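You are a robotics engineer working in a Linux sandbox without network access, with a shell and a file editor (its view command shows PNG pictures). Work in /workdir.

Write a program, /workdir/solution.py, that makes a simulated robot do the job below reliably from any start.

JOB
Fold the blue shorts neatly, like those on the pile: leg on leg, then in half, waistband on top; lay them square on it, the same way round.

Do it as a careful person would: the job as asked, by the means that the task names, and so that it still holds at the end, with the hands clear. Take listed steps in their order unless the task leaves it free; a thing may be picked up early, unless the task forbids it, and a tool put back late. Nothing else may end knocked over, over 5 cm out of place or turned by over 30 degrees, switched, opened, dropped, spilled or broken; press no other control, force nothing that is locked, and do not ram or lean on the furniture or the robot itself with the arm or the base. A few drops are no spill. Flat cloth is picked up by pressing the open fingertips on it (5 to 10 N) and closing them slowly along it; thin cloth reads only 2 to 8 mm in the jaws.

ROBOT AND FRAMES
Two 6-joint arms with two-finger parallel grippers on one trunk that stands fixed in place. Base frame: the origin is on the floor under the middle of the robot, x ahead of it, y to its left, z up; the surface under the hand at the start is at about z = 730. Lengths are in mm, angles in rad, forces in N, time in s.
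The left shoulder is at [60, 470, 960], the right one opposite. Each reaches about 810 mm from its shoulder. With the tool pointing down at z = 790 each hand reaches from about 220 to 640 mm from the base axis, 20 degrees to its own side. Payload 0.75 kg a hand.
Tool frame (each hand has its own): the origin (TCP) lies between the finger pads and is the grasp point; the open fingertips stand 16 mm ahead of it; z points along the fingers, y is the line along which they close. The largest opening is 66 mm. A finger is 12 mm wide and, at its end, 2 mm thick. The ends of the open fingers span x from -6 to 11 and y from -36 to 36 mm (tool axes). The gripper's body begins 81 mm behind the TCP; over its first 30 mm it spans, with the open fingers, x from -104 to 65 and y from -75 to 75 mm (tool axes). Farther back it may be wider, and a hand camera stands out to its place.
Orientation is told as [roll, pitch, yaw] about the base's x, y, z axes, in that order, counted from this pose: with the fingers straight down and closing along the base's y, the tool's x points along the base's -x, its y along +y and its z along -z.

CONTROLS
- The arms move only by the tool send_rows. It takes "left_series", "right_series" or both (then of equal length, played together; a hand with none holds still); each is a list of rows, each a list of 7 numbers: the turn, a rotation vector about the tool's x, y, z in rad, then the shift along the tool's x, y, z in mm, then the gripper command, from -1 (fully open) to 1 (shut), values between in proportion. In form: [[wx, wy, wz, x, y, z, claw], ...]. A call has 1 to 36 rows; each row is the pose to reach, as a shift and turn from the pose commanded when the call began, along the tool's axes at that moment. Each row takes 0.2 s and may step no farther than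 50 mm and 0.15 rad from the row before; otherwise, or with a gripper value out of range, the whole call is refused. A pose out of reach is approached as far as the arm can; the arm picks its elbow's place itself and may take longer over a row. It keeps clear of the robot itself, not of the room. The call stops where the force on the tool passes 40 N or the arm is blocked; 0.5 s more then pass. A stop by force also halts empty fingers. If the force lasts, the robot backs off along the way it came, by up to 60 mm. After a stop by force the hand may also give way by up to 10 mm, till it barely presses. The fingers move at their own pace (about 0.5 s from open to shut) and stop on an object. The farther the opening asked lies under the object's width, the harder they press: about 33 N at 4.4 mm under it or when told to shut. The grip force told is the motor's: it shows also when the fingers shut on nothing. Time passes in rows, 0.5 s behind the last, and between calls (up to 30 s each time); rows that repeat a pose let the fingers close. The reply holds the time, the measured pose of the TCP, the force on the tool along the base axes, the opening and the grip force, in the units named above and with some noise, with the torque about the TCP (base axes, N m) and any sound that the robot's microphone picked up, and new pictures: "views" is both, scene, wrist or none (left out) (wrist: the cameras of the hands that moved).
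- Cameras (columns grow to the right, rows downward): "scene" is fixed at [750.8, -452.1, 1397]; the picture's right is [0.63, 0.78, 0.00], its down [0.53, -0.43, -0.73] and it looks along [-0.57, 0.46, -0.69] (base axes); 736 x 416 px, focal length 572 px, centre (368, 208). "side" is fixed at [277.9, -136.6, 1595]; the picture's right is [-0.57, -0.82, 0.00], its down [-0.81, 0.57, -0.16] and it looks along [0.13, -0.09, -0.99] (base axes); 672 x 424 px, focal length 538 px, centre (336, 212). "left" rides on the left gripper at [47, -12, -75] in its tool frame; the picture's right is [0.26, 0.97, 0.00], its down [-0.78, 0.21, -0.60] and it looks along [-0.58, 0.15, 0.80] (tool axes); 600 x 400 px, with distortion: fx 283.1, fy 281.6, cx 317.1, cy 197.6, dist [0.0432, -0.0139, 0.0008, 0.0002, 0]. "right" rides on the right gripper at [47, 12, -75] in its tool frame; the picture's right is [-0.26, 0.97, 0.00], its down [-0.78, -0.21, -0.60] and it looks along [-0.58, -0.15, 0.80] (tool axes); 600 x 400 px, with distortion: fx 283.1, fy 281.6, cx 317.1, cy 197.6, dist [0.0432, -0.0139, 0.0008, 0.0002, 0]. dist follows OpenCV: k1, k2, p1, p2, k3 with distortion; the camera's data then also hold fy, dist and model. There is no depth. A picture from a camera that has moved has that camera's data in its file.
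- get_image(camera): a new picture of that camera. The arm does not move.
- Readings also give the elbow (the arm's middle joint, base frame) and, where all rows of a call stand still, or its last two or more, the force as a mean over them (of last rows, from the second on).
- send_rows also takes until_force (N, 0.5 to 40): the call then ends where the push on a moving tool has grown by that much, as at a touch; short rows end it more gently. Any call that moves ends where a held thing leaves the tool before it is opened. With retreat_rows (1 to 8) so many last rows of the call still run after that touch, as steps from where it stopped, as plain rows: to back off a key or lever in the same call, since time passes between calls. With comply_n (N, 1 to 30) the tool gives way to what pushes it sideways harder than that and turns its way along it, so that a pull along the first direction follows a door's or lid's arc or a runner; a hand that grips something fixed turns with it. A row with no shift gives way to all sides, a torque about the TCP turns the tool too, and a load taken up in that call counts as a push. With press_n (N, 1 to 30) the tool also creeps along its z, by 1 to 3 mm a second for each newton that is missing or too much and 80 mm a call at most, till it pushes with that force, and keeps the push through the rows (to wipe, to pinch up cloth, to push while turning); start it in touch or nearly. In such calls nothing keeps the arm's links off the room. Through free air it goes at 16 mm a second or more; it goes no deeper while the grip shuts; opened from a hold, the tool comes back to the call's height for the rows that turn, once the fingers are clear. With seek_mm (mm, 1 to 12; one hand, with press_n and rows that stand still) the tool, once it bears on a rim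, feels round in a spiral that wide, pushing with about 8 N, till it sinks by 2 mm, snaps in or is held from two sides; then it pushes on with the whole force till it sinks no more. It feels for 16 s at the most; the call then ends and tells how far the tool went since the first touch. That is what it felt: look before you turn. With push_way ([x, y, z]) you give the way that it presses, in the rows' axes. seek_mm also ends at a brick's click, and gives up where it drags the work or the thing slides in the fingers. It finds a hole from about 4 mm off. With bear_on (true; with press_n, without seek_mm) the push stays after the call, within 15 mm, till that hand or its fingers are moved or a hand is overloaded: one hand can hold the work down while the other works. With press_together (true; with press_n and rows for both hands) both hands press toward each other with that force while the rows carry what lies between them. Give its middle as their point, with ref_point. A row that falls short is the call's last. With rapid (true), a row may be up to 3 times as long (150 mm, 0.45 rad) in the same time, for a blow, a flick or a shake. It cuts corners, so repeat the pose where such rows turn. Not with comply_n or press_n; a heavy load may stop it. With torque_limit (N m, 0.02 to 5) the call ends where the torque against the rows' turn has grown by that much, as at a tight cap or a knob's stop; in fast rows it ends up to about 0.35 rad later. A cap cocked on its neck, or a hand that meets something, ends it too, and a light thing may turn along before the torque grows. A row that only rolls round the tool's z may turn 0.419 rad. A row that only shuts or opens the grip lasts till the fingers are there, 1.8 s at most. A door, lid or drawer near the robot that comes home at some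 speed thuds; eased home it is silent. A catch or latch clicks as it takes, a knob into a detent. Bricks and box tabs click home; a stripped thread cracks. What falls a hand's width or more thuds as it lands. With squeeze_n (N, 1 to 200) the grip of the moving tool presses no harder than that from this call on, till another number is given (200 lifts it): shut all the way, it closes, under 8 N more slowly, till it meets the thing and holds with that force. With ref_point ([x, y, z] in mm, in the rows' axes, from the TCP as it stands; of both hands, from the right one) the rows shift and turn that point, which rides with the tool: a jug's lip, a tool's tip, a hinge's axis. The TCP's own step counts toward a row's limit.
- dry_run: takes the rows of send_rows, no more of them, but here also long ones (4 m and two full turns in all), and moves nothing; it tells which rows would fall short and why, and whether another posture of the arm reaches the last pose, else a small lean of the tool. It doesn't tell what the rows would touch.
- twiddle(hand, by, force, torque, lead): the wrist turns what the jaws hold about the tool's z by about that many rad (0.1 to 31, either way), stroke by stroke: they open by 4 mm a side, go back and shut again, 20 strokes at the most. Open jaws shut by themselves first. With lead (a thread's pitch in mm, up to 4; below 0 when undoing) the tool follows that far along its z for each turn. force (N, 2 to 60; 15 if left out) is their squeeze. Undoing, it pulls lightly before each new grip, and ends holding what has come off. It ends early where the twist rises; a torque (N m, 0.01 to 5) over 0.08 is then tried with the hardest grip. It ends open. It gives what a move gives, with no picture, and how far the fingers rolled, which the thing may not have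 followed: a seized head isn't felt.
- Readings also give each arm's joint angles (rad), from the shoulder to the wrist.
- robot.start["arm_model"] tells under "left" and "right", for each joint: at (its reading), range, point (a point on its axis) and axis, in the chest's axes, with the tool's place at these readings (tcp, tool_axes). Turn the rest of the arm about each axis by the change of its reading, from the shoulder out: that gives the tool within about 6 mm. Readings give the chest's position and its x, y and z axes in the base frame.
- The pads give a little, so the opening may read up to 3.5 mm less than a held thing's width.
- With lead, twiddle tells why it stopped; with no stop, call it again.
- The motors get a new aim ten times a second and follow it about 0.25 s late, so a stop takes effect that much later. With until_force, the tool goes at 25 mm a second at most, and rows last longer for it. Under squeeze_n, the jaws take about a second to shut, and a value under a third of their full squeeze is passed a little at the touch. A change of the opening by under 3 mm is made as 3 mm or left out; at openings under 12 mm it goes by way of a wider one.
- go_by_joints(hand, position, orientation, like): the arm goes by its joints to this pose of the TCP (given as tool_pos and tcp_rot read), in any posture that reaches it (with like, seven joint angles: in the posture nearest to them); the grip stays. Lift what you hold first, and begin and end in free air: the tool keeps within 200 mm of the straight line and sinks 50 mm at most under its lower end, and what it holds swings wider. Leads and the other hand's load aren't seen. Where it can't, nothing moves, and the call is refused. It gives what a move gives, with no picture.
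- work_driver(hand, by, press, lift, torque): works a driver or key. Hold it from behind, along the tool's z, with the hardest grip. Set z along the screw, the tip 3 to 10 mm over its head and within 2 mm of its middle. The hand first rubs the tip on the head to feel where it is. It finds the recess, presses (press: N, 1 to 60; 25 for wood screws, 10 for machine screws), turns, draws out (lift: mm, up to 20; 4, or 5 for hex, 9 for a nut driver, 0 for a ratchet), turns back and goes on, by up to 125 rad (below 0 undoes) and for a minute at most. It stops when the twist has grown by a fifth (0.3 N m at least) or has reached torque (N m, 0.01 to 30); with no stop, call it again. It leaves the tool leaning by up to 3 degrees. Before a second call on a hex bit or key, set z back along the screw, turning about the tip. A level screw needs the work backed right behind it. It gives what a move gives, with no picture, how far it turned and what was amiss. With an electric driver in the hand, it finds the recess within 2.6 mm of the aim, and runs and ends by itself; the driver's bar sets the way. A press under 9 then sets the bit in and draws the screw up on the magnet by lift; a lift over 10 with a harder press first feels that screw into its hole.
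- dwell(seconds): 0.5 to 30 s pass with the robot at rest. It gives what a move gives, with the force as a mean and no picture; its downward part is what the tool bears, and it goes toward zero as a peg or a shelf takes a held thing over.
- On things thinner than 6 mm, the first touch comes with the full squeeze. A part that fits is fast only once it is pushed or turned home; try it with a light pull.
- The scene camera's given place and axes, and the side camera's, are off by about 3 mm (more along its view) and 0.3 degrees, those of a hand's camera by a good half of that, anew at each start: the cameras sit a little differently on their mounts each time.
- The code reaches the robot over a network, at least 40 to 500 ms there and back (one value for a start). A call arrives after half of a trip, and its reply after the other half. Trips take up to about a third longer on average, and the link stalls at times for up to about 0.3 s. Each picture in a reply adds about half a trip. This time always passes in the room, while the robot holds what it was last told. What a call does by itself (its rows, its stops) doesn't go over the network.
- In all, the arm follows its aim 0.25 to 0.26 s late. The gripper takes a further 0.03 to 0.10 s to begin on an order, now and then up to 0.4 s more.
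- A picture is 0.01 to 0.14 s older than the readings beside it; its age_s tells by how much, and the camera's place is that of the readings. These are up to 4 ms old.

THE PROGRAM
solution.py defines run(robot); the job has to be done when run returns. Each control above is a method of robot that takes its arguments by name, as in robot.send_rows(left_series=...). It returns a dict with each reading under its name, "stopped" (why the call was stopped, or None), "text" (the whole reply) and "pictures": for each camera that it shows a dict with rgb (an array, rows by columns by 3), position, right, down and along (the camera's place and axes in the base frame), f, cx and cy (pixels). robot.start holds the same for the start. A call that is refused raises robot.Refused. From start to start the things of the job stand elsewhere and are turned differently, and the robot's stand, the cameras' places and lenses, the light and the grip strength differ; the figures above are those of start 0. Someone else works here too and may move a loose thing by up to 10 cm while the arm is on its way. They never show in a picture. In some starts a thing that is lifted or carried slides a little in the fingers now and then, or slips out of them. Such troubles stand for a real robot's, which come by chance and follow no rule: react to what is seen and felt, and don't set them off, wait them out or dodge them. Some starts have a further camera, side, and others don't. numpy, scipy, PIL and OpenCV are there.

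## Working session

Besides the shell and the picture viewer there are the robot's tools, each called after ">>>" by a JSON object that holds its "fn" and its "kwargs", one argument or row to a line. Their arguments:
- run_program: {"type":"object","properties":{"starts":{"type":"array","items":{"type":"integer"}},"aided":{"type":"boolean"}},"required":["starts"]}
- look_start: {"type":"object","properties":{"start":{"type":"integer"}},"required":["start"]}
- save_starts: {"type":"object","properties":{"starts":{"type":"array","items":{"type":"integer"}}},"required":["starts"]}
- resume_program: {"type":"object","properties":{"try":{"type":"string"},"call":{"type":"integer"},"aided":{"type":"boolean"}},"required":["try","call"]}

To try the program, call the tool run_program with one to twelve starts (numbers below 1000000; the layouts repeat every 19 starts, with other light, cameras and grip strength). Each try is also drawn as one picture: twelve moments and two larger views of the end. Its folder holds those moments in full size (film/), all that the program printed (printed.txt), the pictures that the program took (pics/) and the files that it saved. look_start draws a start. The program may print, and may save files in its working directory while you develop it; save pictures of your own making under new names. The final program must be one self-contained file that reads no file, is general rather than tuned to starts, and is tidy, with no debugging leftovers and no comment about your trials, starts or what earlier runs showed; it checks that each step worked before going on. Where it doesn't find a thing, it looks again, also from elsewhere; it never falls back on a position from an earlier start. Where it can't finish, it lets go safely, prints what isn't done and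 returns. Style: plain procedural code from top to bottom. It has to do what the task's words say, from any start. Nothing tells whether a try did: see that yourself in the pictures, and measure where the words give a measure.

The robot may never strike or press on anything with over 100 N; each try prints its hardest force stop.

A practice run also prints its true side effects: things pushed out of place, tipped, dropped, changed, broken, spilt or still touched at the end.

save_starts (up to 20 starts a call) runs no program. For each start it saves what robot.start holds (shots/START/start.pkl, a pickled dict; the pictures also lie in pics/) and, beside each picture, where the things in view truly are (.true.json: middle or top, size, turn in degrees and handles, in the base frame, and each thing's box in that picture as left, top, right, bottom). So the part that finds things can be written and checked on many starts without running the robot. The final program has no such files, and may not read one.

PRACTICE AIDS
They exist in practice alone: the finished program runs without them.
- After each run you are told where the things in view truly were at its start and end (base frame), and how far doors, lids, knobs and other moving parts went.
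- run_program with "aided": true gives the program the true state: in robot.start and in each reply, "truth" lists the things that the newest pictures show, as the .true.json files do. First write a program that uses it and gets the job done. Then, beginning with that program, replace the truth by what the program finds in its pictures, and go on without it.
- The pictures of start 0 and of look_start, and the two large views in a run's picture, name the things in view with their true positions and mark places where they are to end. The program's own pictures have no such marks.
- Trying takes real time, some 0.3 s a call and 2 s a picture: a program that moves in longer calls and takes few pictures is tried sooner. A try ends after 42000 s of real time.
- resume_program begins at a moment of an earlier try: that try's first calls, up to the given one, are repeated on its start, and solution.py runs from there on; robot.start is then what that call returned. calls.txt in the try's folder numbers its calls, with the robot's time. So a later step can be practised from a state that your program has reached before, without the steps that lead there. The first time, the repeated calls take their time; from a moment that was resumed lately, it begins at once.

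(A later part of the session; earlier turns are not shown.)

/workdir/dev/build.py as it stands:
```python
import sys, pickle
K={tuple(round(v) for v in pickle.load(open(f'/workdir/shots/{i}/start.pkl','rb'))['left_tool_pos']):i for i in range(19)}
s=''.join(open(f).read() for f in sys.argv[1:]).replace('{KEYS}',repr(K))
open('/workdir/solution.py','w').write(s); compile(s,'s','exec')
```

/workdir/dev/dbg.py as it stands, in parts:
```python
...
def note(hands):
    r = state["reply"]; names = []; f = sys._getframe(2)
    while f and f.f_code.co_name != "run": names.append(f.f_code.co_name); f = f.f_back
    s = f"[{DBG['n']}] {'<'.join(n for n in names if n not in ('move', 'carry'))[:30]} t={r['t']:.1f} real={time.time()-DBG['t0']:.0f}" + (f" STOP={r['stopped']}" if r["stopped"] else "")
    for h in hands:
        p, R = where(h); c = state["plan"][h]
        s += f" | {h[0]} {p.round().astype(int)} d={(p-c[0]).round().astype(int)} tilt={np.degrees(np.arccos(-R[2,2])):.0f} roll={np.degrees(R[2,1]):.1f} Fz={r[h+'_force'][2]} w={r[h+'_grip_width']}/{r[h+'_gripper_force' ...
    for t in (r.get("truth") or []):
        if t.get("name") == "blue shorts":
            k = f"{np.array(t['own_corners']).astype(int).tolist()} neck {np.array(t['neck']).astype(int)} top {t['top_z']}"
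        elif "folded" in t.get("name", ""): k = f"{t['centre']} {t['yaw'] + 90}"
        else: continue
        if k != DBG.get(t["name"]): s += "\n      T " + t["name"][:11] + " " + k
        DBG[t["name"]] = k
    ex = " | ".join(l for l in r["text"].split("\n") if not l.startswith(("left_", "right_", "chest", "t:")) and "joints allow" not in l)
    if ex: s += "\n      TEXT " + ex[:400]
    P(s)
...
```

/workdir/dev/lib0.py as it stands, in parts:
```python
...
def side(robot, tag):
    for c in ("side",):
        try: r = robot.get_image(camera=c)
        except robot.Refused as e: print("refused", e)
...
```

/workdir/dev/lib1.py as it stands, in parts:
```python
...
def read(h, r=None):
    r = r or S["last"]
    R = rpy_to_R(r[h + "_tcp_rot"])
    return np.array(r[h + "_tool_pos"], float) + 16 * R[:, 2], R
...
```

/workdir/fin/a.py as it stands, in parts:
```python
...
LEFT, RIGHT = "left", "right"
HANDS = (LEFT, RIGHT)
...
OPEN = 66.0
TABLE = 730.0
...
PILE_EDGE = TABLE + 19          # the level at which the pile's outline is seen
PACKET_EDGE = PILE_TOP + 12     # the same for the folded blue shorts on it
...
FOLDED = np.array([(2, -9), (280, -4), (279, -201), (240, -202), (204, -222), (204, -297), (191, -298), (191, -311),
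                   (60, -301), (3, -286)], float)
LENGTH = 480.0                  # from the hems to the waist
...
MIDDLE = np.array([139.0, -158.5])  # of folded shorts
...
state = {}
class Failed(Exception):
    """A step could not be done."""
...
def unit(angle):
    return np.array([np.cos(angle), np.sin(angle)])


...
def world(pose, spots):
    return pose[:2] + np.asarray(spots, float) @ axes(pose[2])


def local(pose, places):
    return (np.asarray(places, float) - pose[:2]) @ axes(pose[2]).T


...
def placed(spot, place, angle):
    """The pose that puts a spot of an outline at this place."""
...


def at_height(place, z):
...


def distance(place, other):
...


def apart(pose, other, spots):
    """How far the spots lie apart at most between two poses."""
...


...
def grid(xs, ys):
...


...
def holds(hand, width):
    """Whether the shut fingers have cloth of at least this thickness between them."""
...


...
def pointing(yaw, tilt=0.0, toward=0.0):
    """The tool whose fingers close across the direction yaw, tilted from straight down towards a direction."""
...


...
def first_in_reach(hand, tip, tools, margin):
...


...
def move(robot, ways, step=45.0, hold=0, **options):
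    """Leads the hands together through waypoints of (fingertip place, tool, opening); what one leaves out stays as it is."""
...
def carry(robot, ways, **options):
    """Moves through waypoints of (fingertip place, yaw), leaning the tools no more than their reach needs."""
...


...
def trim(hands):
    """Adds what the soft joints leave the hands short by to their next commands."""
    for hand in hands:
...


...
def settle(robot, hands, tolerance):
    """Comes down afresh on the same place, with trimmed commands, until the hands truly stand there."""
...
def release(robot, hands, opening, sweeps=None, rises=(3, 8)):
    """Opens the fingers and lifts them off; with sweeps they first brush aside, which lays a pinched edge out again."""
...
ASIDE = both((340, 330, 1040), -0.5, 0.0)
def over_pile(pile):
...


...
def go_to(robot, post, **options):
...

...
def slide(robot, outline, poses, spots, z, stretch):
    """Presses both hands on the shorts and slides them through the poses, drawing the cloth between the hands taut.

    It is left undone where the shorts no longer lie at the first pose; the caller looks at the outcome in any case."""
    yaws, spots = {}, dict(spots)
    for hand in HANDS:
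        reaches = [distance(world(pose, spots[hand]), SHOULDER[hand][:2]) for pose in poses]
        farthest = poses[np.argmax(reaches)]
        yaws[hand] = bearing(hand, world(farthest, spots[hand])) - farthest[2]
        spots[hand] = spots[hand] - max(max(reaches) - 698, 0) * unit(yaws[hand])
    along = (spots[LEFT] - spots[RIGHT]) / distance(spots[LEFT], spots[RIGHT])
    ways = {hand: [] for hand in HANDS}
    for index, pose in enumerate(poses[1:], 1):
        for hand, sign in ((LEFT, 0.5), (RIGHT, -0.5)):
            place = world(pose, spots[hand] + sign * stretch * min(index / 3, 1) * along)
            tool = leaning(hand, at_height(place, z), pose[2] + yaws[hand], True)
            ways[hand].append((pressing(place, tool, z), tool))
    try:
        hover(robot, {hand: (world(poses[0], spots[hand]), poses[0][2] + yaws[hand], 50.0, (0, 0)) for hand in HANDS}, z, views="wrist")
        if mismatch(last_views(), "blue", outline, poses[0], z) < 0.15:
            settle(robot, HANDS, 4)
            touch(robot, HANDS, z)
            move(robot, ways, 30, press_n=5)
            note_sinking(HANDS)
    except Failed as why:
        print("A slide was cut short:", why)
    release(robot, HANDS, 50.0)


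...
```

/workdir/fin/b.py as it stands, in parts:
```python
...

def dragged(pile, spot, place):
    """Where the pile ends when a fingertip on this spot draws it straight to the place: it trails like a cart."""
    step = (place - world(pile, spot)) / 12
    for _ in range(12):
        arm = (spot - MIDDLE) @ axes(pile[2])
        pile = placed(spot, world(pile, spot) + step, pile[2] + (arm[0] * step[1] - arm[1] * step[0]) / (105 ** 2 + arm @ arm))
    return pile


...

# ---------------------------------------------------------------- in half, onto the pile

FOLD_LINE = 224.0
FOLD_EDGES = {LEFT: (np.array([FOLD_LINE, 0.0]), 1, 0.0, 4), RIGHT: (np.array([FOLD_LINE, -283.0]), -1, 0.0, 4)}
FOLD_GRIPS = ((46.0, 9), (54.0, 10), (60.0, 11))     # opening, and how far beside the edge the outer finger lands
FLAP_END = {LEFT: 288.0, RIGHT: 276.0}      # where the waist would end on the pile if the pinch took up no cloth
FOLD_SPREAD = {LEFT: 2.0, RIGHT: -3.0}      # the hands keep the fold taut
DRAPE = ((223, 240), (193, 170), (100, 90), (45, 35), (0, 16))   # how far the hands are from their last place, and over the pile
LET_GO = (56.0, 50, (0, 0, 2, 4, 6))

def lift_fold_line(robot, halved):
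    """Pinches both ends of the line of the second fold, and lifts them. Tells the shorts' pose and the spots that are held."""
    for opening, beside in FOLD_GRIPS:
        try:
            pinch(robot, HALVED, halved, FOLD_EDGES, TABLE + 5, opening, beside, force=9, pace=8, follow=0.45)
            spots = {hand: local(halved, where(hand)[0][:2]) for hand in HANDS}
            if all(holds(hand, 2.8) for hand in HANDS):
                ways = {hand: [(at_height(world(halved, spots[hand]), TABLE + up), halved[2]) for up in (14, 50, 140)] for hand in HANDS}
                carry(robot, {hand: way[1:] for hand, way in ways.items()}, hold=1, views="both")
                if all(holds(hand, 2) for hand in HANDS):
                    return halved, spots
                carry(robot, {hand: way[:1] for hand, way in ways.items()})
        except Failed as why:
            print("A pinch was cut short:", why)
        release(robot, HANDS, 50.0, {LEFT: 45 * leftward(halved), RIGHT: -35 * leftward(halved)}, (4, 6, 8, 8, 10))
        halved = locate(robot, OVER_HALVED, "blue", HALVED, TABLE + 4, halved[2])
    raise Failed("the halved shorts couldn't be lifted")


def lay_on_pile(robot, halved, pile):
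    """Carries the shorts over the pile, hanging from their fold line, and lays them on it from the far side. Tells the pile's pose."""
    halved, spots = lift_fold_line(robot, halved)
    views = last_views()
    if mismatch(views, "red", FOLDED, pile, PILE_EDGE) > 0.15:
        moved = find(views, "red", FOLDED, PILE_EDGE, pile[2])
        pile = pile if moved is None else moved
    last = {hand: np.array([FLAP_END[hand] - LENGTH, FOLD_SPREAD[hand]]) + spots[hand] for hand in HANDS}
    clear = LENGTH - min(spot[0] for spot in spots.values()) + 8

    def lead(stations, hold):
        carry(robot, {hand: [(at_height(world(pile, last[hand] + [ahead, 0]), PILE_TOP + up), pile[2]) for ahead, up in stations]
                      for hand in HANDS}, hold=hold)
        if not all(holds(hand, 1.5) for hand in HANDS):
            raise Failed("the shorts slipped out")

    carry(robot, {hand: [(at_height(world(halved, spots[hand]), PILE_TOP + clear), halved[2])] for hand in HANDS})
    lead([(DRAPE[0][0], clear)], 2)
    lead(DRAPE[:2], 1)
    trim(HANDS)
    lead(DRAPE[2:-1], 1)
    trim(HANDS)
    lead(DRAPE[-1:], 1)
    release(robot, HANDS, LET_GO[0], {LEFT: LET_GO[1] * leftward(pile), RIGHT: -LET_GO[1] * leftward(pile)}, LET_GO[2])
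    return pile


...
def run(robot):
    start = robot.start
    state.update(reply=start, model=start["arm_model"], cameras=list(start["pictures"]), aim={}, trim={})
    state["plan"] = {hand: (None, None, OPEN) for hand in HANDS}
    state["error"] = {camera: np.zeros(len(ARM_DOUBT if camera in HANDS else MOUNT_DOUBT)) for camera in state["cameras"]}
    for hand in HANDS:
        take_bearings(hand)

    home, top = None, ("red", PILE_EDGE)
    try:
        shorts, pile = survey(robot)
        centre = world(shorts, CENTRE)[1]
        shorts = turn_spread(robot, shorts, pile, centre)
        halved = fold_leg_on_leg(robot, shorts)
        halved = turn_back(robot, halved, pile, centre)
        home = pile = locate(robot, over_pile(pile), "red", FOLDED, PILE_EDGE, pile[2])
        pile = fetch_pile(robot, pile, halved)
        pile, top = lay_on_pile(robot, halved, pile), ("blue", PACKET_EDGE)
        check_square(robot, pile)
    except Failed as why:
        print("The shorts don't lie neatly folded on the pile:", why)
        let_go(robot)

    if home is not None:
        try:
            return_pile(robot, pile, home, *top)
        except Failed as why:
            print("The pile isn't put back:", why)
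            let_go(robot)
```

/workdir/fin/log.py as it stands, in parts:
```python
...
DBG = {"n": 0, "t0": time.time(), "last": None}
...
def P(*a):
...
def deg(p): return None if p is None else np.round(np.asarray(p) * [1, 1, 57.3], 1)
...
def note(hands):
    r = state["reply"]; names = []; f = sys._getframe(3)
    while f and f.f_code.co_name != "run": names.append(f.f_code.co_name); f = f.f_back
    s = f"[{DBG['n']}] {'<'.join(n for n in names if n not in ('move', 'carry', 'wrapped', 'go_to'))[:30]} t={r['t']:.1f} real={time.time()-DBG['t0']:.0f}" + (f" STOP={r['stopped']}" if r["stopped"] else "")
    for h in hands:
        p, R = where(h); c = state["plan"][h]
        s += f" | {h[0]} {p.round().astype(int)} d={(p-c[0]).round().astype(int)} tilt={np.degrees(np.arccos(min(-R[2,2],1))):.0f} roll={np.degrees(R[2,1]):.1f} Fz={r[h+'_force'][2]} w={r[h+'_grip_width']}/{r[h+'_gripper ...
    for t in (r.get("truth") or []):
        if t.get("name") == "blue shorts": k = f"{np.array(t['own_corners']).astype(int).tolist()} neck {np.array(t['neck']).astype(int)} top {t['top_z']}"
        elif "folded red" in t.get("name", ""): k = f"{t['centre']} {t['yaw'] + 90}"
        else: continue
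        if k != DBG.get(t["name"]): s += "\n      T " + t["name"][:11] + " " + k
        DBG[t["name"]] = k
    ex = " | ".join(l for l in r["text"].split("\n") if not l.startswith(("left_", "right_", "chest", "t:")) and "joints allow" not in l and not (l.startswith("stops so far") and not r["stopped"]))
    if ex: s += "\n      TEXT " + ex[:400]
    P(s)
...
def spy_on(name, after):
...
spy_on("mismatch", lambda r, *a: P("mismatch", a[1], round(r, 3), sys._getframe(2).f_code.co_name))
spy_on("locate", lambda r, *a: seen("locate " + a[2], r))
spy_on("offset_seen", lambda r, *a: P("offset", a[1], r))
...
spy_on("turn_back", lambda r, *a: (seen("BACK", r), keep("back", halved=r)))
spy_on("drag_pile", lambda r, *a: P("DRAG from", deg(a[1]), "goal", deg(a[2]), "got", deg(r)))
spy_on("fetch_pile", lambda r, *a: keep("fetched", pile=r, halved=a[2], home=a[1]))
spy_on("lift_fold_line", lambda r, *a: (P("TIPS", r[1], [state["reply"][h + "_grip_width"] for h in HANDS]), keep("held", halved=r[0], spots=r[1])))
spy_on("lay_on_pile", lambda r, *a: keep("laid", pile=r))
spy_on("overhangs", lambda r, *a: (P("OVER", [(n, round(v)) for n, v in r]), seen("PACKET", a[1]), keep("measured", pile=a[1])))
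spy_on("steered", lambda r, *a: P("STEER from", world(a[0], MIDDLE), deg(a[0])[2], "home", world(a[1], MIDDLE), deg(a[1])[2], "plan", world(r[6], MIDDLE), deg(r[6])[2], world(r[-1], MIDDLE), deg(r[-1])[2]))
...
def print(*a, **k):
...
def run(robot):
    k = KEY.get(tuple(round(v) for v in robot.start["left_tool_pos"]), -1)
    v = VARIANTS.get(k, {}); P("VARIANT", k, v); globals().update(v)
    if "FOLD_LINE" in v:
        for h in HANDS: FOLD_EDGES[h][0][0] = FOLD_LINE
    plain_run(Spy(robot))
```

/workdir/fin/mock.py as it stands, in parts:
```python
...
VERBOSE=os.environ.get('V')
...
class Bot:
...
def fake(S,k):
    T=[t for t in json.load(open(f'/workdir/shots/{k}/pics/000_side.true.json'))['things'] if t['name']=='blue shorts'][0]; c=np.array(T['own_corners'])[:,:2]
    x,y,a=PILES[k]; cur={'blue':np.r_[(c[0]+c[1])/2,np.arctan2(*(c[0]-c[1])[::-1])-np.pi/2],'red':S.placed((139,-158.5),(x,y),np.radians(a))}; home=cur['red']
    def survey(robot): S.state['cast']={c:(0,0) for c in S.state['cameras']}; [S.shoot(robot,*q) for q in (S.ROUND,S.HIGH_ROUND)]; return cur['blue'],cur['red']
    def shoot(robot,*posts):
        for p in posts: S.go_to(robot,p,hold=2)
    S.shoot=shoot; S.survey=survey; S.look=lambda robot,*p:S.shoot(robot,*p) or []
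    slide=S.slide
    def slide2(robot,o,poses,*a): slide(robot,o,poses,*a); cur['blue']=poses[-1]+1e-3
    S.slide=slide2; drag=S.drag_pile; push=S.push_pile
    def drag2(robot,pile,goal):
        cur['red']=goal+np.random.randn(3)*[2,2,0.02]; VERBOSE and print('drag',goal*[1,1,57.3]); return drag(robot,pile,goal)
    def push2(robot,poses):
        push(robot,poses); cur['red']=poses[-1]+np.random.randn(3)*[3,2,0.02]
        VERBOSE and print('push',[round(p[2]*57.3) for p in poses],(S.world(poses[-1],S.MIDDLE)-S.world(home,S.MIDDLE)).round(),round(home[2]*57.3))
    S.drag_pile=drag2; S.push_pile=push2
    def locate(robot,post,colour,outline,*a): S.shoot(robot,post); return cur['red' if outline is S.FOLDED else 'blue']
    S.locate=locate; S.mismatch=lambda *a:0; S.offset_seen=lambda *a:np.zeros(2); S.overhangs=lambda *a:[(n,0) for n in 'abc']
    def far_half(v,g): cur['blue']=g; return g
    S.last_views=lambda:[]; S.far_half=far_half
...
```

```bash
cd /workdir && cp fin/a.py fin/a_025.py && cp fin/b.py fin/b_025.py && python - <<'EOF'
s=open('fin/b.py').read()
i=s.index('def dragged('); j=s.index('# ---------------------------------------------------------------- in half')
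new='''# For the pile's left side (1) and its right side (-1): the spot where the fingertips meet it, how far that face is
# turned against the top shorts, and how far the hand leans away from it.
FACES = {1: ((136.0, 0.0), -0.04, 0.48), -1: ((126.0, -312.0), -0.08, 0.3)}


def heading(pile, side):
    """The way that the pile goes when it is pushed on this side."""
    return -side * unit(pile[2] + FACES[side][1] + np.pi / 2)


def way_left(pile, goal, side):
    return (world(goal, MIDDLE) - world(pile, MIDDLE)) @ heading(pile, side)


def steered(pile, goal, side):
    """Poses along the two gentle arcs that bring a pile, pushed on this side, nearest to the goal."""
    step = way_left(pile, goal, side) / 10
    bends = np.linspace(-1, 1, 21) * step / 420
    courses = []
    for first, second in grid(bends, bends).reshape(-1, 2):
        poses = [pile]
        for bend in [first] * 5 + [second] * 5:
            middle = world(poses[-1], MIDDLE) + step * heading(poses[-1] + [0, 0, bend / 2], side)
            poses.append(placed(MIDDLE, middle, poses[-1][2] + bend))
        courses.append(poses)
    return min(courses, key=lambda poses: distance(world(poses[-1], MIDDLE), world(goal, MIDDLE)) + 50 * abs(poses[-1][2] - goal[2]))


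def pusher(pile, side, gap, z):
    """The open right hand at a gap from one side of the pile, leaning away from what lies on top."""
    spot, skew, lean = FACES[side]
    tip = at_height(world(pile, spot) - gap * heading(pile, side), z)
    tools = [pointing(pile[2] + skew + np.pi / 2, tilt, pile[2] + skew - side * np.pi / 2) for tilt in np.arange(lean, -0.3, -0.02)]
    return tip, first_in_reach(RIGHT, tip, tools, 12), OPEN


def push_along(robot, poses, side):
    """Pushes the pile through the poses, low enough for the fingertips to meet the lowest shorts."""
    try:
        move(robot, {RIGHT: [pusher(poses[0], side, 34, z) for z in (900, TABLE + 13)]}, hold=1)
        settle(robot, [RIGHT], 4)
        move(robot, {RIGHT: [pusher(pose, side, 0, TABLE + 11) for pose in poses]}, 25, hold=1)
    except Failed as why:
        print("Pushing the pile was cut short:", why)
    tip, back = state["plan"][RIGHT][0], -heading(poses[-1], side)
    move(robot, {RIGHT: [(tip + at_height(30 * back, 12),), (tip + at_height(45 * back, 160),)]})


def push_pile(robot, pile, goal, side, top):
    """Pushes the pile towards a pose, looking between the strokes at the shorts on top, given as (colour, level).

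    Tells where the pile ends."""
    colour, z = top
    seen = locate(robot, over_pile(pile), colour, FOLDED, z, pile[2])
    if colour == "red":
        pile = seen
    under, twist = local(seen, pile[:2]), pile[2] - seen[2]
    for stroke in range(5):
        if way_left(pile, goal, side) < 14 + 2 * stroke:
            break
        poses = steered(pile, goal, side)
        if way_left(pile, goal, side) > 220:
            poses = poses[:7]
        push_along(robot, poses, side)
        seen = locate(robot, over_pile(poses[-1]), colour, FOLDED, z, poses[-1][2])
        pile = np.r_[world(seen, under), seen[2] + twist]
    return pile


def fetch_pile(robot, pile, halved):
    """Pushes the pile up beside the halved shorts, where both hands reach over it."""
    goal = np.array([np.clip(pile[0] - 15, 232, 250), world(halved, (10, -350))[1], halved[2] + 0.05])
    pile = push_pile(robot, pile, goal, -1, RED_TOP)
    if apart(pile, goal, FOLDED[:2]) > 60 or pile[0] < 205:
        raise Failed("the pile couldn't be brought near")
    return pile


def return_pile(robot, pile, home, top):
    """Pushes the pile back to where it stood."""
    go_to(robot, {LEFT: ASIDE[LEFT]})
    pile = push_pile(robot, pile, home, 1, top)
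    if distance(world(pile, MIDDLE), world(home, MIDDLE)) > 45 or abs(pile[2] - home[2]) > 0.45:
        raise Failed("the pile isn't quite back in its place")


'''
s=s[:i]+new+s[j:]
s=s.replace('''FOLD_LINE = 224.0
FOLD_EDGES = {LEFT: (np.array([FOLD_LINE, 0.0]), 1, 0.0, 4), RIGHT: (np.array([FOLD_LINE, -283.0]), -1, 0.0, 4)}
''','''FOLD_EDGES = {LEFT: (np.array([224.0, 0.0]), 1, 0.0, 4), RIGHT: (np.array([230.0, -282.0]), -1, 0.0, 4)}
FOLD_HOLD = {LEFT: 2.8, RIGHT: 5.0}     # the least cloth in the jaws; at the open edge it takes this much to have both legs
''')
s=s.replace('FOLD_SPREAD = {LEFT: 2.0, RIGHT: -3.0}','FOLD_SPREAD = {LEFT: 8.0, RIGHT: 0.0}')
i=s.index('            if all(holds(hand, 2.8) for hand in HANDS):'); j=s.index('        except Failed as why:\n            print("A pinch was cut short:", why)\n        release(robot, HANDS, 50.0, {LEFT: 45')
s=s[:i]+'''            places = {hand: world(halved, spots[hand]) for hand in HANDS}
            for up in (55, 140):
                carry(robot, {hand: [(at_height(places[hand], TABLE + up), halved[2])] for hand in HANDS}, hold=2,
                      views="both" if up > 100 else None)
                if not all(holds(hand, FOLD_HOLD[hand]) for hand in HANDS):
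                    break
            else:
                return halved, spots
            carry(robot, {hand: [(at_height(places[hand], TABLE + 12), halved[2])] for hand in HANDS})
'''+s[j:]
s=s.replace('''    clear = LENGTH - min(spot[0] for spot in spots.values()) + 8
''','''    clear = LENGTH - min(spot[0] for spot in spots.values()) + CLEAR
''').replace('LET_GO = (','CLEAR = 28\nPRETRIM = True\nLET_GO = (')
s=s.replace('''    lead([(DRAPE[0][0], clear)], 2)
    lead(DRAPE[:2], 1)
    trim(HANDS)
''','''    lead([(DRAPE[0][0], clear), DRAPE[0]], 2)
    if PRETRIM:
        trim(HANDS)
    lead(DRAPE[1:2], 1)
    trim(HANDS)
''').replace('DRAPE = ((223, 240),','DRAPE = ((223, 252),')
s=s.replace('home, top = None, ("red", PILE_EDGE)','home, top = None, RED_TOP').replace('''lay_on_pile(robot, halved, pile), ("blue", PACKET_EDGE)''','lay_on_pile(robot, halved, pile), BLUE_TOP').replace('return_pile(robot, pile, home, *top)','return_pile(robot, pile, home, top)')
s=s.replace('# For the pile\'s left side','RED_TOP, BLUE_TOP = ("red", PILE_EDGE), ("blue", PACKET_EDGE)\n# For the pile\'s left side')
open('fin/b.py','w').write(s)
s=open('fin/log.py').read()
s=s.replace('''elif "folded red" in t.get("name", "")''','''elif "folded" in t.get("name", "")''')
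s=s.replace('''spy_on("drag_pile", lambda r, *a: P("DRAG from", deg(a[1]), "goal", deg(a[2]), "got", deg(r)))\n''','''spy_on("push_pile", lambda r, *a: P("PUSHED from", deg(a[1]), "goal", deg(a[2]), "got", deg(r)))
spy_on("push_along", lambda r, *a: P("STROKE side", a[2], "from", world(a[1][0], MIDDLE), deg(a[1][0])[2], "to", world(a[1][-1], MIDDLE), deg(a[1][-1])[2]))\n''')
s=s.replace('''spy_on("locate", lambda r, *a: seen("locate " + a[2], r))''','''spy_on("locate", lambda r, *a: P("PILE", a[2], world(r, MIDDLE), deg(r)[2]) if a[3] is FOLDED else seen("locate " + a[2], r))''')
s=s.replace('''    if "FOLD_LINE" in v:
        for h in HANDS: FOLD_EDGES[h][0][0] = FOLD_LINE
''','')
s=s.replace('''seen("PACKET", a[1]),''','''seen("PACKET", a[1]), P("NECK", local(a[1], [t["neck"][:2] for t in DBG.get("truth", []) if t["name"] == "blue shorts"] or [(0, 0)]).round()),''')
open('fin/log.py','w').write(s)
s=open('fin/mock.py').read()
i=s.index('    S.slide=slide2'); j=s.index('    def locate(')
s=s[:i]+'''    S.slide=slide2; push=S.push_along
    def push2(robot,poses,side):
        push(robot,poses,side); cur['red']=poses[-1]+np.random.randn(3)*[3,2,0.02]
        VERBOSE and print('push',side,[round(p[2]*57.3) for p in poses],poses[-1][:2].round(),(S.world(poses[-1],S.MIDDLE)-S.world(home,S.MIDDLE)).round(),round(home[2]*57.3))
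    S.push_along=push2
'''+s[j:]
open('fin/mock.py','w').write(s)
EOF
echo 'VARIANTS = {}' > fin/v0.py; python dev/build.py fin/a.py fin/b.py fin/log.py fin/v0.py && V=1 python fin/mock.py 0 1 2 3 4 5 6 7 8 9 12 13 14 15 16 18 2>&1 | cut -c1-170
```

```text
push -1 [4, 9, 15, 20, 26, 31, 26] [ 237. -302.] [-61. 230.] 4
push -1 [26, 24, 22, 20, 18, 16, 13, 11, 9, 6, 4] [250. -68.] [-92. 398.] 4
push 1 [5, 9, 13, 16, 20, 24, 20] [ 271. -348.] [-36. 166.] 4
push 1 [21, 20, 19, 18, 17, 16, 14, 12, 9, 7, 5] [ 340. -466.] [-1.  1.] 4
0 ok 195 68
push -1 [-3, -2, -2, -1, 0, 0, 1] [ 233. -158.] [ 14. 149.] -3
push -1 [1, 2, 3, 4, 5, 7, 6, 5, 5, 4, 3] [231. -63.] [ 18. 250.] -3
push 1 [5, 3, 1, 0, -2, -4, -4] [ 244. -192.] [ 12. 104.] -3
push 1 [-4, -4, -4, -5, -5, -5, -5, -4, -4, -3, -3] [ 231. -297.] [ 0. -0.] -3
1 ok 191 68
push -1 [0, 2, 3, 5, 7, 9, 8] [ 223. -247.] [ -2. 255.] 0
push -1 [7, 7, 6, 6, 5, 5, 4, 4, 3, 3, 3] [233. -61.] [ -4. 428.] 0
push 1 [1, 2, 3, 4, 5, 7, 5] [ 230. -327.] [  0. 169.] 0
push 1 [5, 4, 3, 3, 2, 1, 1, 1, 1, 1, 1] [ 242. -484.] [0. 0.] 0
2 ok 193 68
push -1 [-1, 1, 4, 6, 9, 11, 9] [ 237. -222.] [ -5. 210.] -1
push -1 [9, 8, 7, 7, 6, 5, 4, 4, 3, 3, 3] [250. -62.] [ -8. 353.] -1
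push 1 [3, 4, 4, 5, 5, 6, 4] [ 257. -278.] [  4. 142.] -1
push 1 [5, 4, 3, 1, 0, -2, -1, -1, -1, -1, -1] [ 267. -406.] [0. 1.] -1
3 ok 192 68
push -1 [2, 2, 3, 3, 3, 4, 4] [ 228. -171.] [  4. 160.] 2
push -1 [3, 3, 3, 2, 2, 2, 2, 2, 3, 3, 3] [232. -62.] [  6. 267.] 2
push 1 [4, 3, 1, 0, -2, -3, -2] [ 244. -207.] [  5. 110.] 2
push 1 [1, -1, -2, -4, -5, -7, -5, -4, -2, -1, 1] [ 232. -323.] [1. 0.] 2
4 ok 192 68
push -1 [-1, 1, 4, 6, 8, 11, 9] [ 218. -216.] [ -4. 203.] -1
push -1 [7, 5, 4, 2, 1, -1, 0, 1, 1, 2, 3] [231. -63.] [ -4. 341.] -1
push 1 [2, 3, 4, 6, 7, 8, 7] [ 224. -278.] [ -2. 136.] -1
push 1 [5, 6, 8, 9, 10, 12, 10, 8, 6, 4, 2] [ 237. -402.] [-0.  0.] -1
5 ok 192 68
push -1 [0, 0, 1, 1, 2, 2, 2] [ 228. -205.] [ 12. 216.] 0
push -1 [3, 2, 1, 0, -1, -2, -1, 0, 1, 2, 3] [231. -63.] [ 17. 360.] 0
push 1 [4, 2, 1, -1, -2, -4, -3] [ 241. -263.] [ 10. 144.] 0
push 1 [-1, -2, -2, -3, -3, -4, -3, -2, -1, 0, 1] [ 221. -416.] [-0.  0.] 0
6 ok 192 68
push -1 [-10, -5, -1, 4, 9, 13, 11] [ 249. -238.] [  4. 203.] -10
push -1 [14, 14, 14, 14, 14, 15, 13, 11, 9, 7, 5] [247. -66.] [-14. 356.] -10
push 1 [3, 5, 7, 9, 11, 13, 8] [ 258. -290.] [  7. 143.] -10
push 1 [10, 8, 6, 4, 2, 0, -2, -4, -5, -7, -9] [ 310. -386.] [9. 4.] -10
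7 ok 193 68
push -1 [4, 4, 5, 5, 6, 6, 6] [ 226. -187.] [ -2. 177.] 4
push -1 [4, 3, 3, 2, 1, 1, 1, 2, 2, 3, 3] [231. -63.] [ -3. 296.] 4
push 1 [3, 3, 3, 2, 2, 1, 2] [ 235. -238.] [ -2. 118.] 4
push 1 [2, 2, 3, 3, 4, 4, 4, 4, 4, 4, 4] [ 231. -362.] [0. 0.] 4
8 ok 192 68
push -1 [3, 5, 7, 9, 11, 13, 11] [ 228. -185.] [-11. 148.] 3
push -1 [10, 9, 8, 7, 6, 5, 5, 4, 4, 3, 3] [244. -63.] [-15. 248.] 3
push 1 [6, 6, 6, 6, 6, 6, 5] [ 252. -215.] [ -1. 101.] 3
push 1 [7, 6, 4, 3, 1, 0, 0, 1, 2, 2, 3] [ 268. -309.] [8. 1.] 3
9 ok 193 68
push -1 [-1, 4, 9, 14, 19, 24, 20] [ 237. -268.] [-32. 213.] -1
push -1 [20, 20, 20, 19, 19, 18, 16, 14, 12, 10, 8] [239. -75.] [-55. 369.] -1
push 1 [8, 10, 12, 14, 16, 18, 14] [ 268. -314.] [-11. 150.] -1
push 1 [13, 12, 10, 9, 7, 5, 4, 3, 2, 0, -1] [ 317. -421.] [1. 2.] -1
12 ok 195 68
push -1 [-9, -5, 0, 4, 9, 13, 11] [ 234. -259.] [  4. 241.] -9
push -1 [10, 9, 8, 6, 5, 4, 4, 4, 3, 3, 3] [250. -63.] [  0. 416.] -9
push 1 [2, 3, 4, 5, 6, 8, 4] [ 258. -316.] [ 11. 167.] -9
push 1 [5, 3, 1, -1, -3, -5, -6, -7, -8, -9, -10] [ 287. -448.] [0. 3.] -9
13 ok 193 68
push -1 [-8, -3, 3, 8, 13, 18, 17] [ 262. -280.] [-11. 229.] -8
push -1 [15, 16, 18, 20, 21, 23, 20, 17, 15, 12, 10] [235. -81.] [-52. 408.] -8
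push 1 [9, 11, 12, 14, 16, 17, 13] [ 275. -332.] [ -5. 165.] -8
push 1 [12, 11, 9, 8, 7, 5, 3, 1, -1, -3, -5] [ 327. -449.] [-0.  2.] -8
14 ok 194 68
push -1 [-1, 1, 3, 4, 6, 8, 7] [ 241. -253.] [  2. 264.] -1
push -1 [7, 7, 7, 7, 7, 7, 6, 6, 5, 4, 3] [245. -63.] [ -4. 443.] -1
push 1 [3, 4, 5, 5, 6, 7, 5] [ 252. -331.] [  6. 178.] -1
push 1 [4, 4, 3, 3, 2, 2, 1, 1, 0, 0, -1] [ 261. -496.] [-0.  0.] -1
15 ok 193 68
push -1 [3, 5, 8, 10, 13, 15, 13] [ 236. -270.] [-25. 266.] 3
push -1 [12, 11, 9, 8, 6, 5, 5, 4, 4, 4, 4] [248. -65.] [-34. 446.] 3
push 1 [3, 4, 5, 7, 8, 9, 8] [ 256. -346.] [-14. 178.] 3
push 1 [7, 8, 9, 10, 11, 12, 10, 8, 6, 4, 2] [ 285. -507.] [-0.  0.] 3
16 ok 193 68
push -1 [-10, -6, -1, 3, 8, 12, 10] [ 237. -243.] [  6. 218.] -10
push -1 [11, 9, 8, 7, 6, 4, 4, 4, 4, 3, 3] [250. -63.] [  1. 377.] -10
push 1 [2, 3, 4, 5, 7, 8, 4] [ 259. -292.] [ 13. 151.] -10
push 1 [5, 4, 3, 2, 1, 0, -2, -4, -6, -8, -10] [ 286. -410.] [1. 1.] -10
18 ok 193 68
```

```bash
cd /workdir && python - <<'EOF'
s=open('fin/b.py').read()
i=s.index('def push_pile('); j=s.index('# ---------------------------------------------------------------- in half')
s=s[:i]+'''def locate_top(robot, pile, top):
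    """The pose of the shorts on top of the pile, given as (colour, level)."""
    return locate(robot, over_pile(pile), top[0], FOLDED, top[1], pile[2])


def push_pile(robot, pile, goal, side, top, seen):
    """Pushes the pile towards a pose, keeping track of it by its top shorts, last seen at seen. Tells where it ends."""
    under, twist = local(seen, pile[:2]), pile[2] - seen[2]
    for stroke in range(5):
        if way_left(pile, goal, side) < 14 + 2 * stroke:
            break
        poses = steered(pile, goal, side)
        if way_left(pile, goal, side) > 220:
            poses = poses[:7]
        push_along(robot, poses, side)
        seen = locate_top(robot, poses[-1], top)
        pile = np.r_[world(seen, under), seen[2] + twist]
    return pile


def fetch_pile(robot, home, halved):
    """Pushes the pile up beside the halved shorts, where both hands reach over it."""
    goal = np.array([np.clip(home[0] - 15, 234, 255), world(halved, (10, -350))[1], halved[2] + 0.05])
    pile = push_pile(robot, home, goal, -1, RED_TOP, home)
    if apart(pile, goal, FOLDED[:2]) > 60 or pile[0] < 205:
        raise Failed("the pile couldn't be brought near")
    return pile


def return_pile(robot, pile, home, top):
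    """Pushes the pile back to where it stood."""
    go_to(robot, {LEFT: ASIDE[LEFT]})
    seen = locate_top(robot, pile, top)
    pile = push_pile(robot, seen if top is RED_TOP else pile, home, 1, top, seen)
    if distance(world(pile, MIDDLE), world(home, MIDDLE)) > 45 or abs(pile[2] - home[2]) > 0.45:
        raise Failed("the pile isn't quite back in its place")


'''+s[j:]
s=s.replace('home = pile = locate(robot, over_pile(pile), "red", FOLDED, PILE_EDGE, pile[2])\n        pile = fetch_pile(robot, pile, halved)','home = pile = locate_top(robot, pile, top)\n        pile = fetch_pile(robot, home, halved)')
s=s.replace('''    courses = []
''','''    best_cost, best = np.inf, None
''').replace('''        courses.append(poses)
    return min(courses, key=lambda poses: distance(world(poses[-1], MIDDLE), world(goal, MIDDLE)) + 50 * abs(poses[-1][2] - goal[2]))
''','''        cost = distance(middle, world(goal, MIDDLE)) + 70 * abs(poses[-1][2] - goal[2]) + 1500 * (first ** 2 + second ** 2)
        if cost < best_cost:
            best_cost, best = cost, poses
    return best
''')
open('fin/b.py','w').write(s)
EOF
python dev/build.py fin/a.py fin/b.py fin/log.py fin/v0.py && V=1 python fin/mock.py 0 1 5 12 14 2>&1 | cut -c1-170
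```

```text
push -1 [4, 8, 13, 17, 21, 26, 23] [ 254. -288.] [-49. 233.] 4
push -1 [21, 20, 20, 20, 20, 19, 17, 14, 12, 9, 7] [246. -73.] [-88. 400.] 4
push 1 [6, 10, 13, 16, 20, 23, 20] [ 275. -349.] [-33. 162.] 4
push 1 [18, 18, 18, 18, 17, 17, 15, 13, 11, 8, 6] [ 336. -471.] [-1.  1.] 4
0 ok 193 67
push -1 [-3, -2, -2, -1, 0, 0, 1] [ 234. -157.] [ 15. 149.] -3
push -1 [2, 4, 5, 6, 8, 9, 8, 7, 5, 4, 3] [238. -63.] [ 24. 249.] -3
push 1 [4, 1, -1, -4, -6, -8, -7] [ 257. -186.] [ 14. 102.] -3
push 1 [-7, -8, -8, -8, -8, -8, -7, -6, -5, -4, -3] [ 231. -297.] [0. 0.] -3
1 ok 189 67
push -1 [-1, 1, 3, 5, 6, 8, 7] [ 226. -212.] [  1. 204.] -1
push -1 [8, 8, 8, 8, 7, 7, 6, 6, 5, 4, 3] [233. -63.] [ -2. 342.] -1
push 1 [3, 4, 4, 5, 5, 6, 4] [ 236. -271.] [  3. 137.] -1
push 1 [5, 4, 4, 3, 2, 2, 1, 1, 0, 0, -1] [ 247. -394.] [0. 0.] -1
5 ok 191 67
push -1 [-1, 3, 8, 12, 17, 21, 18] [ 245. -260.] [-27. 215.] -1
push -1 [18, 16, 15, 14, 12, 11, 9, 8, 6, 4, 3] [256. -63.] [-51. 368.] -1
push 1 [3, 6, 9, 12, 15, 18, 15] [ 260. -314.] [-18. 151.] -1
push 1 [15, 14, 13, 12, 11, 10, 8, 5, 3, 1, -1] [ 315. -421.] [-2.  1.] -1
12 ok 193 67
push -1 [-8, -3, 3, 8, 13, 18, 16] [ 262. -278.] [-11. 230.] -8
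push -1 [16, 16, 17, 18, 19, 19, 17, 14, 12, 10, 7] [245. -73.] [-49. 408.] -8
push 1 [6, 8, 10, 11, 13, 15, 12] [ 271. -331.] [-11. 163.] -8
push 1 [13, 12, 11, 10, 9, 8, 6, 4, 1, -1, -3] [ 321. -454.] [0. 2.] -8
14 ok 192 67
```

>>> {"fn": "run_program", "kwargs": {
  "starts": [12,9,0,7,2,5],
  "aided": true
}}

```text
start 12: the program ran to its end; ended at 198 s after 96 calls; force stops 0; side effects: none; picture: runs/026_start12/film.png
truly, at the start (base frame, mm): blue shorts middle [478.0, -60.0, 733.0], its own corners (two of the hem, then the upper outer ends) [[240.0, 257.0, 736.0], [240.0, -377.0, 736.0], [720.0, -258.0, 737.0], [719.0, 135.0, 740.0]], the middle of its top edge [720.0, -60.0, 732.0], 100% lying open
truly, at the end (base frame, mm): blue shorts middle [430.0, -566.0, 773.0], its own corners (two of the hem, then the upper outer ends) [[474.0, -732.0, 764.0], [528.0, -730.0, 764.0], [571.0, -613.0, 764.0], [589.0, -610.0, 781.0]], the middle of its top edge [562.0, -423.0, 769.0], 31% lying open; folded red shorts middle [451.0, -585.0, 754.0], turned -88.0 degrees; folded grey shorts middle [443.0, -594.0, 738.0], turned -90.0 degrees

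start 9: the program ran to its end; ended at 187 s after 97 calls; force stops 0; side effects: none; picture: runs/026_start9/film.png
truly, at the start (base frame, mm): blue shorts middle [428.0, 40.0, 733.0], its own corners (two of the hem, then the upper outer ends) [[190.0, 357.0, 736.0], [190.0, -277.0, 736.0], [670.0, -158.0, 737.0], [669.0, 235.0, 740.0]], the middle of its top edge [670.0, 40.0, 732.0], 100% lying open
truly, at the end (base frame, mm): blue shorts middle [379.0, -426.0, 771.0], its own corners (two of the hem, then the upper outer ends) [[426.0, -596.0, 764.0], [464.0, -597.0, 767.0], [533.0, -472.0, 765.0], [535.0, -477.0, 783.0]], the middle of its top edge [518.0, -288.0, 760.0], 31% lying open; folded red shorts middle [407.0, -466.0, 754.0], turned -87.0 degrees; folded grey shorts middle [400.0, -473.0, 738.0], turned -89.0 degrees; short hedge middle [355.0, 595.0, 746.0], turned -92.0 degrees; short hedge middle [407.0, 590.0, 746.0], turned -93.0 degrees; short hedge middle [459.0, 600.0, 746.0], turned -88.0 degrees; short hedge middle [511.0, 592.0, 746.0], turned -88.0 degrees
truly, parts that move: lounge door latch bolt slides from 0 (shut) to 12 (open) mm: -0 at the start, -0 to -0 on the way, -0 at the end
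The shorts don't lie neatly folded on the pile: the shorts' right edge lies 28 mm off the pile's

start 0: the program ran to its end; ended at 224 s after 97 calls; force stops 0; side effects: none; picture: runs/026_start0/film.png
truly, at the start (base frame, mm): blue shorts middle [478.0, -110.0, 733.0], its own corners (two of the hem, then the upper outer ends) [[240.0, 207.0, 736.0], [240.0, -427.0, 736.0], [720.0, -308.0, 737.0], [719.0, 85.0, 740.0]], the middle of its top edge [720.0, -110.0, 732.0], 100% lying open; folded red shorts middle [492.0, -614.0, 754.0], turned -86.0 degrees; folded grey shorts middle [485.0, -614.0, 738.0], turned -89.0 degrees
truly, at the end (base frame, mm): blue shorts middle [479.0, -593.0, 772.0], its own corners (two of the hem, then the upper outer ends) [[541.0, -759.0, 764.0], [569.0, -757.0, 770.0], [626.0, -657.0, 765.0], [623.0, -662.0, 780.0]], the middle of its top edge [635.0, -468.0, 775.0], 31% lying open; short hedge middle [405.0, 445.0, 746.0], turned -92.0 degrees; short hedge middle [457.0, 440.0, 746.0], turned -93.0 degrees; short hedge middle [509.0, 450.0, 746.0], turned -88.0 degrees; folded red shorts middle [491.0, -620.0, 754.0], turned -86.0 degrees; folded grey shorts middle [482.0, -616.0, 738.0], turned -86.0 degrees; short hedge middle [561.0, 442.0, 746.0], turned -88.0 degrees; short hedge middle [613.0, 452.0, 746.0], turned -91.0 degrees

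start 7: the program ran to its end; ended at 204 s after 96 calls; force stops 0; side effects: none; picture: runs/026_start7/film.png
truly, at the start (base frame, mm): blue shorts middle [428.0, -60.0, 733.0], its own corners (two of the hem, then the upper outer ends) [[190.0, 257.0, 736.0], [190.0, -377.0, 736.0], [670.0, -258.0, 737.0], [669.0, 135.0, 740.0]], the middle of its top edge [670.0, -60.0, 732.0], 100% lying open; folded red shorts middle [412.0, -569.0, 754.0], turned -100.0 degrees; folded grey shorts middle [408.0, -561.0, 738.0], turned -102.0 degrees
truly, at the end (base frame, mm): blue shorts middle [399.0, -530.0, 771.0], its own corners (two of the hem, then the upper outer ends) [[398.0, -721.0, 765.0], [423.0, -718.0, 766.0], [533.0, -618.0, 764.0], [527.0, -628.0, 776.0]], the middle of its top edge [582.0, -441.0, 776.0], 31% lying open; short hedge middle [355.0, 495.0, 746.0], turned -92.0 degrees; folded red shorts middle [410.0, -566.0, 754.0], turned -100.0 degrees; short hedge middle [407.0, 490.0, 746.0], turned -93.0 degrees; folded grey shorts middle [406.0, -564.0, 738.0], turned -102.0 degrees; short hedge middle [459.0, 500.0, 746.0], turned -88.0 degrees; short hedge middle [511.0, 492.0, 746.0], turned -88.0 degrees; short hedge middle [563.0, 502.0, 746.0], turned -91.0 degrees; short hedge middle [615.0, 495.0, 746.0], turned -88.0 degrees

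start 2: the program ran to its end; ended at 189 s after 96 calls; force stops 0; side effects: none; picture: runs/026_start2/film.png
truly, at the start (base frame, mm): blue shorts middle [428.0, -110.0, 733.0], its own corners (two of the hem, then the upper outer ends) [[190.0, 207.0, 736.0], [190.0, -427.0, 736.0], [670.0, -308.0, 737.0], [669.0, 85.0, 740.0]], the middle of its top edge [670.0, -110.0, 732.0], 100% lying open; folded red shorts middle [383.0, -641.0, 754.0], turned -90.0 degrees; folded grey shorts middle [375.0, -642.0, 738.0], turned -93.0 degrees
truly, at the end (base frame, mm): blue shorts middle [357.0, -625.0, 774.0], its own corners (two of the hem, then the upper outer ends) [[429.0, -786.0, 765.0], [455.0, -785.0, 766.0], [466.0, -697.0, 765.0], [510.0, -682.0, 776.0]], the middle of its top edge [499.0, -509.0, 764.0], 29% lying open; short hedge middle [407.0, 440.0, 746.0], turned -93.0 degrees; short hedge middle [459.0, 450.0, 746.0], turned -88.0 degrees; folded red shorts middle [376.0, -643.0, 754.0], turned -91.0 degrees; short hedge middle [511.0, 442.0, 746.0], turned -88.0 degrees; folded grey shorts middle [367.0, -642.0, 738.0], turned -93.0 degrees; short hedge middle [563.0, 452.0, 746.0], turned -91.0 degrees; short hedge middle [615.0, 445.0, 746.0], turned -88.0 degrees

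start 5: the program ran to its end; ended at 222 s after 94 calls; force stops 0; side effects: none; picture: runs/026_start5/film.png
truly, at the start (base frame, mm): blue shorts middle [446.0, 57.0, 733.0], its own corners (two of the hem, then the upper outer ends) [[210.0, 375.0, 737.0], [207.0, -259.0, 736.0], [686.0, -143.0, 737.0], [688.0, 250.0, 741.0]], the middle of its top edge [688.0, 56.0, 732.0], 100% lying open; folded red shorts middle [383.0, -555.0, 754.0], turned -91.0 degrees; folded grey shorts middle [375.0, -555.0, 738.0], turned -93.0 degrees
truly, at the end (base frame, mm): blue shorts middle [363.0, -531.0, 774.0], its own corners (two of the hem, then the upper outer ends) [[414.0, -716.0, 761.0], [433.0, -717.0, 767.0], [484.0, -576.0, 763.0], [514.0, -583.0, 776.0]], the middle of its top edge [492.0, -390.0, 770.0], 30% lying open; folded red shorts middle [384.0, -555.0, 754.0], turned -90.0 degrees; folded grey shorts middle [376.0, -563.0, 738.0], turned -93.0 degrees; short hedge middle [355.0, 545.0, 746.0], turned -92.0 degrees; short hedge middle [407.0, 540.0, 746.0], turned -93.0 degrees; short hedge middle [459.0, 550.0, 746.0], turned -88.0 degrees
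```

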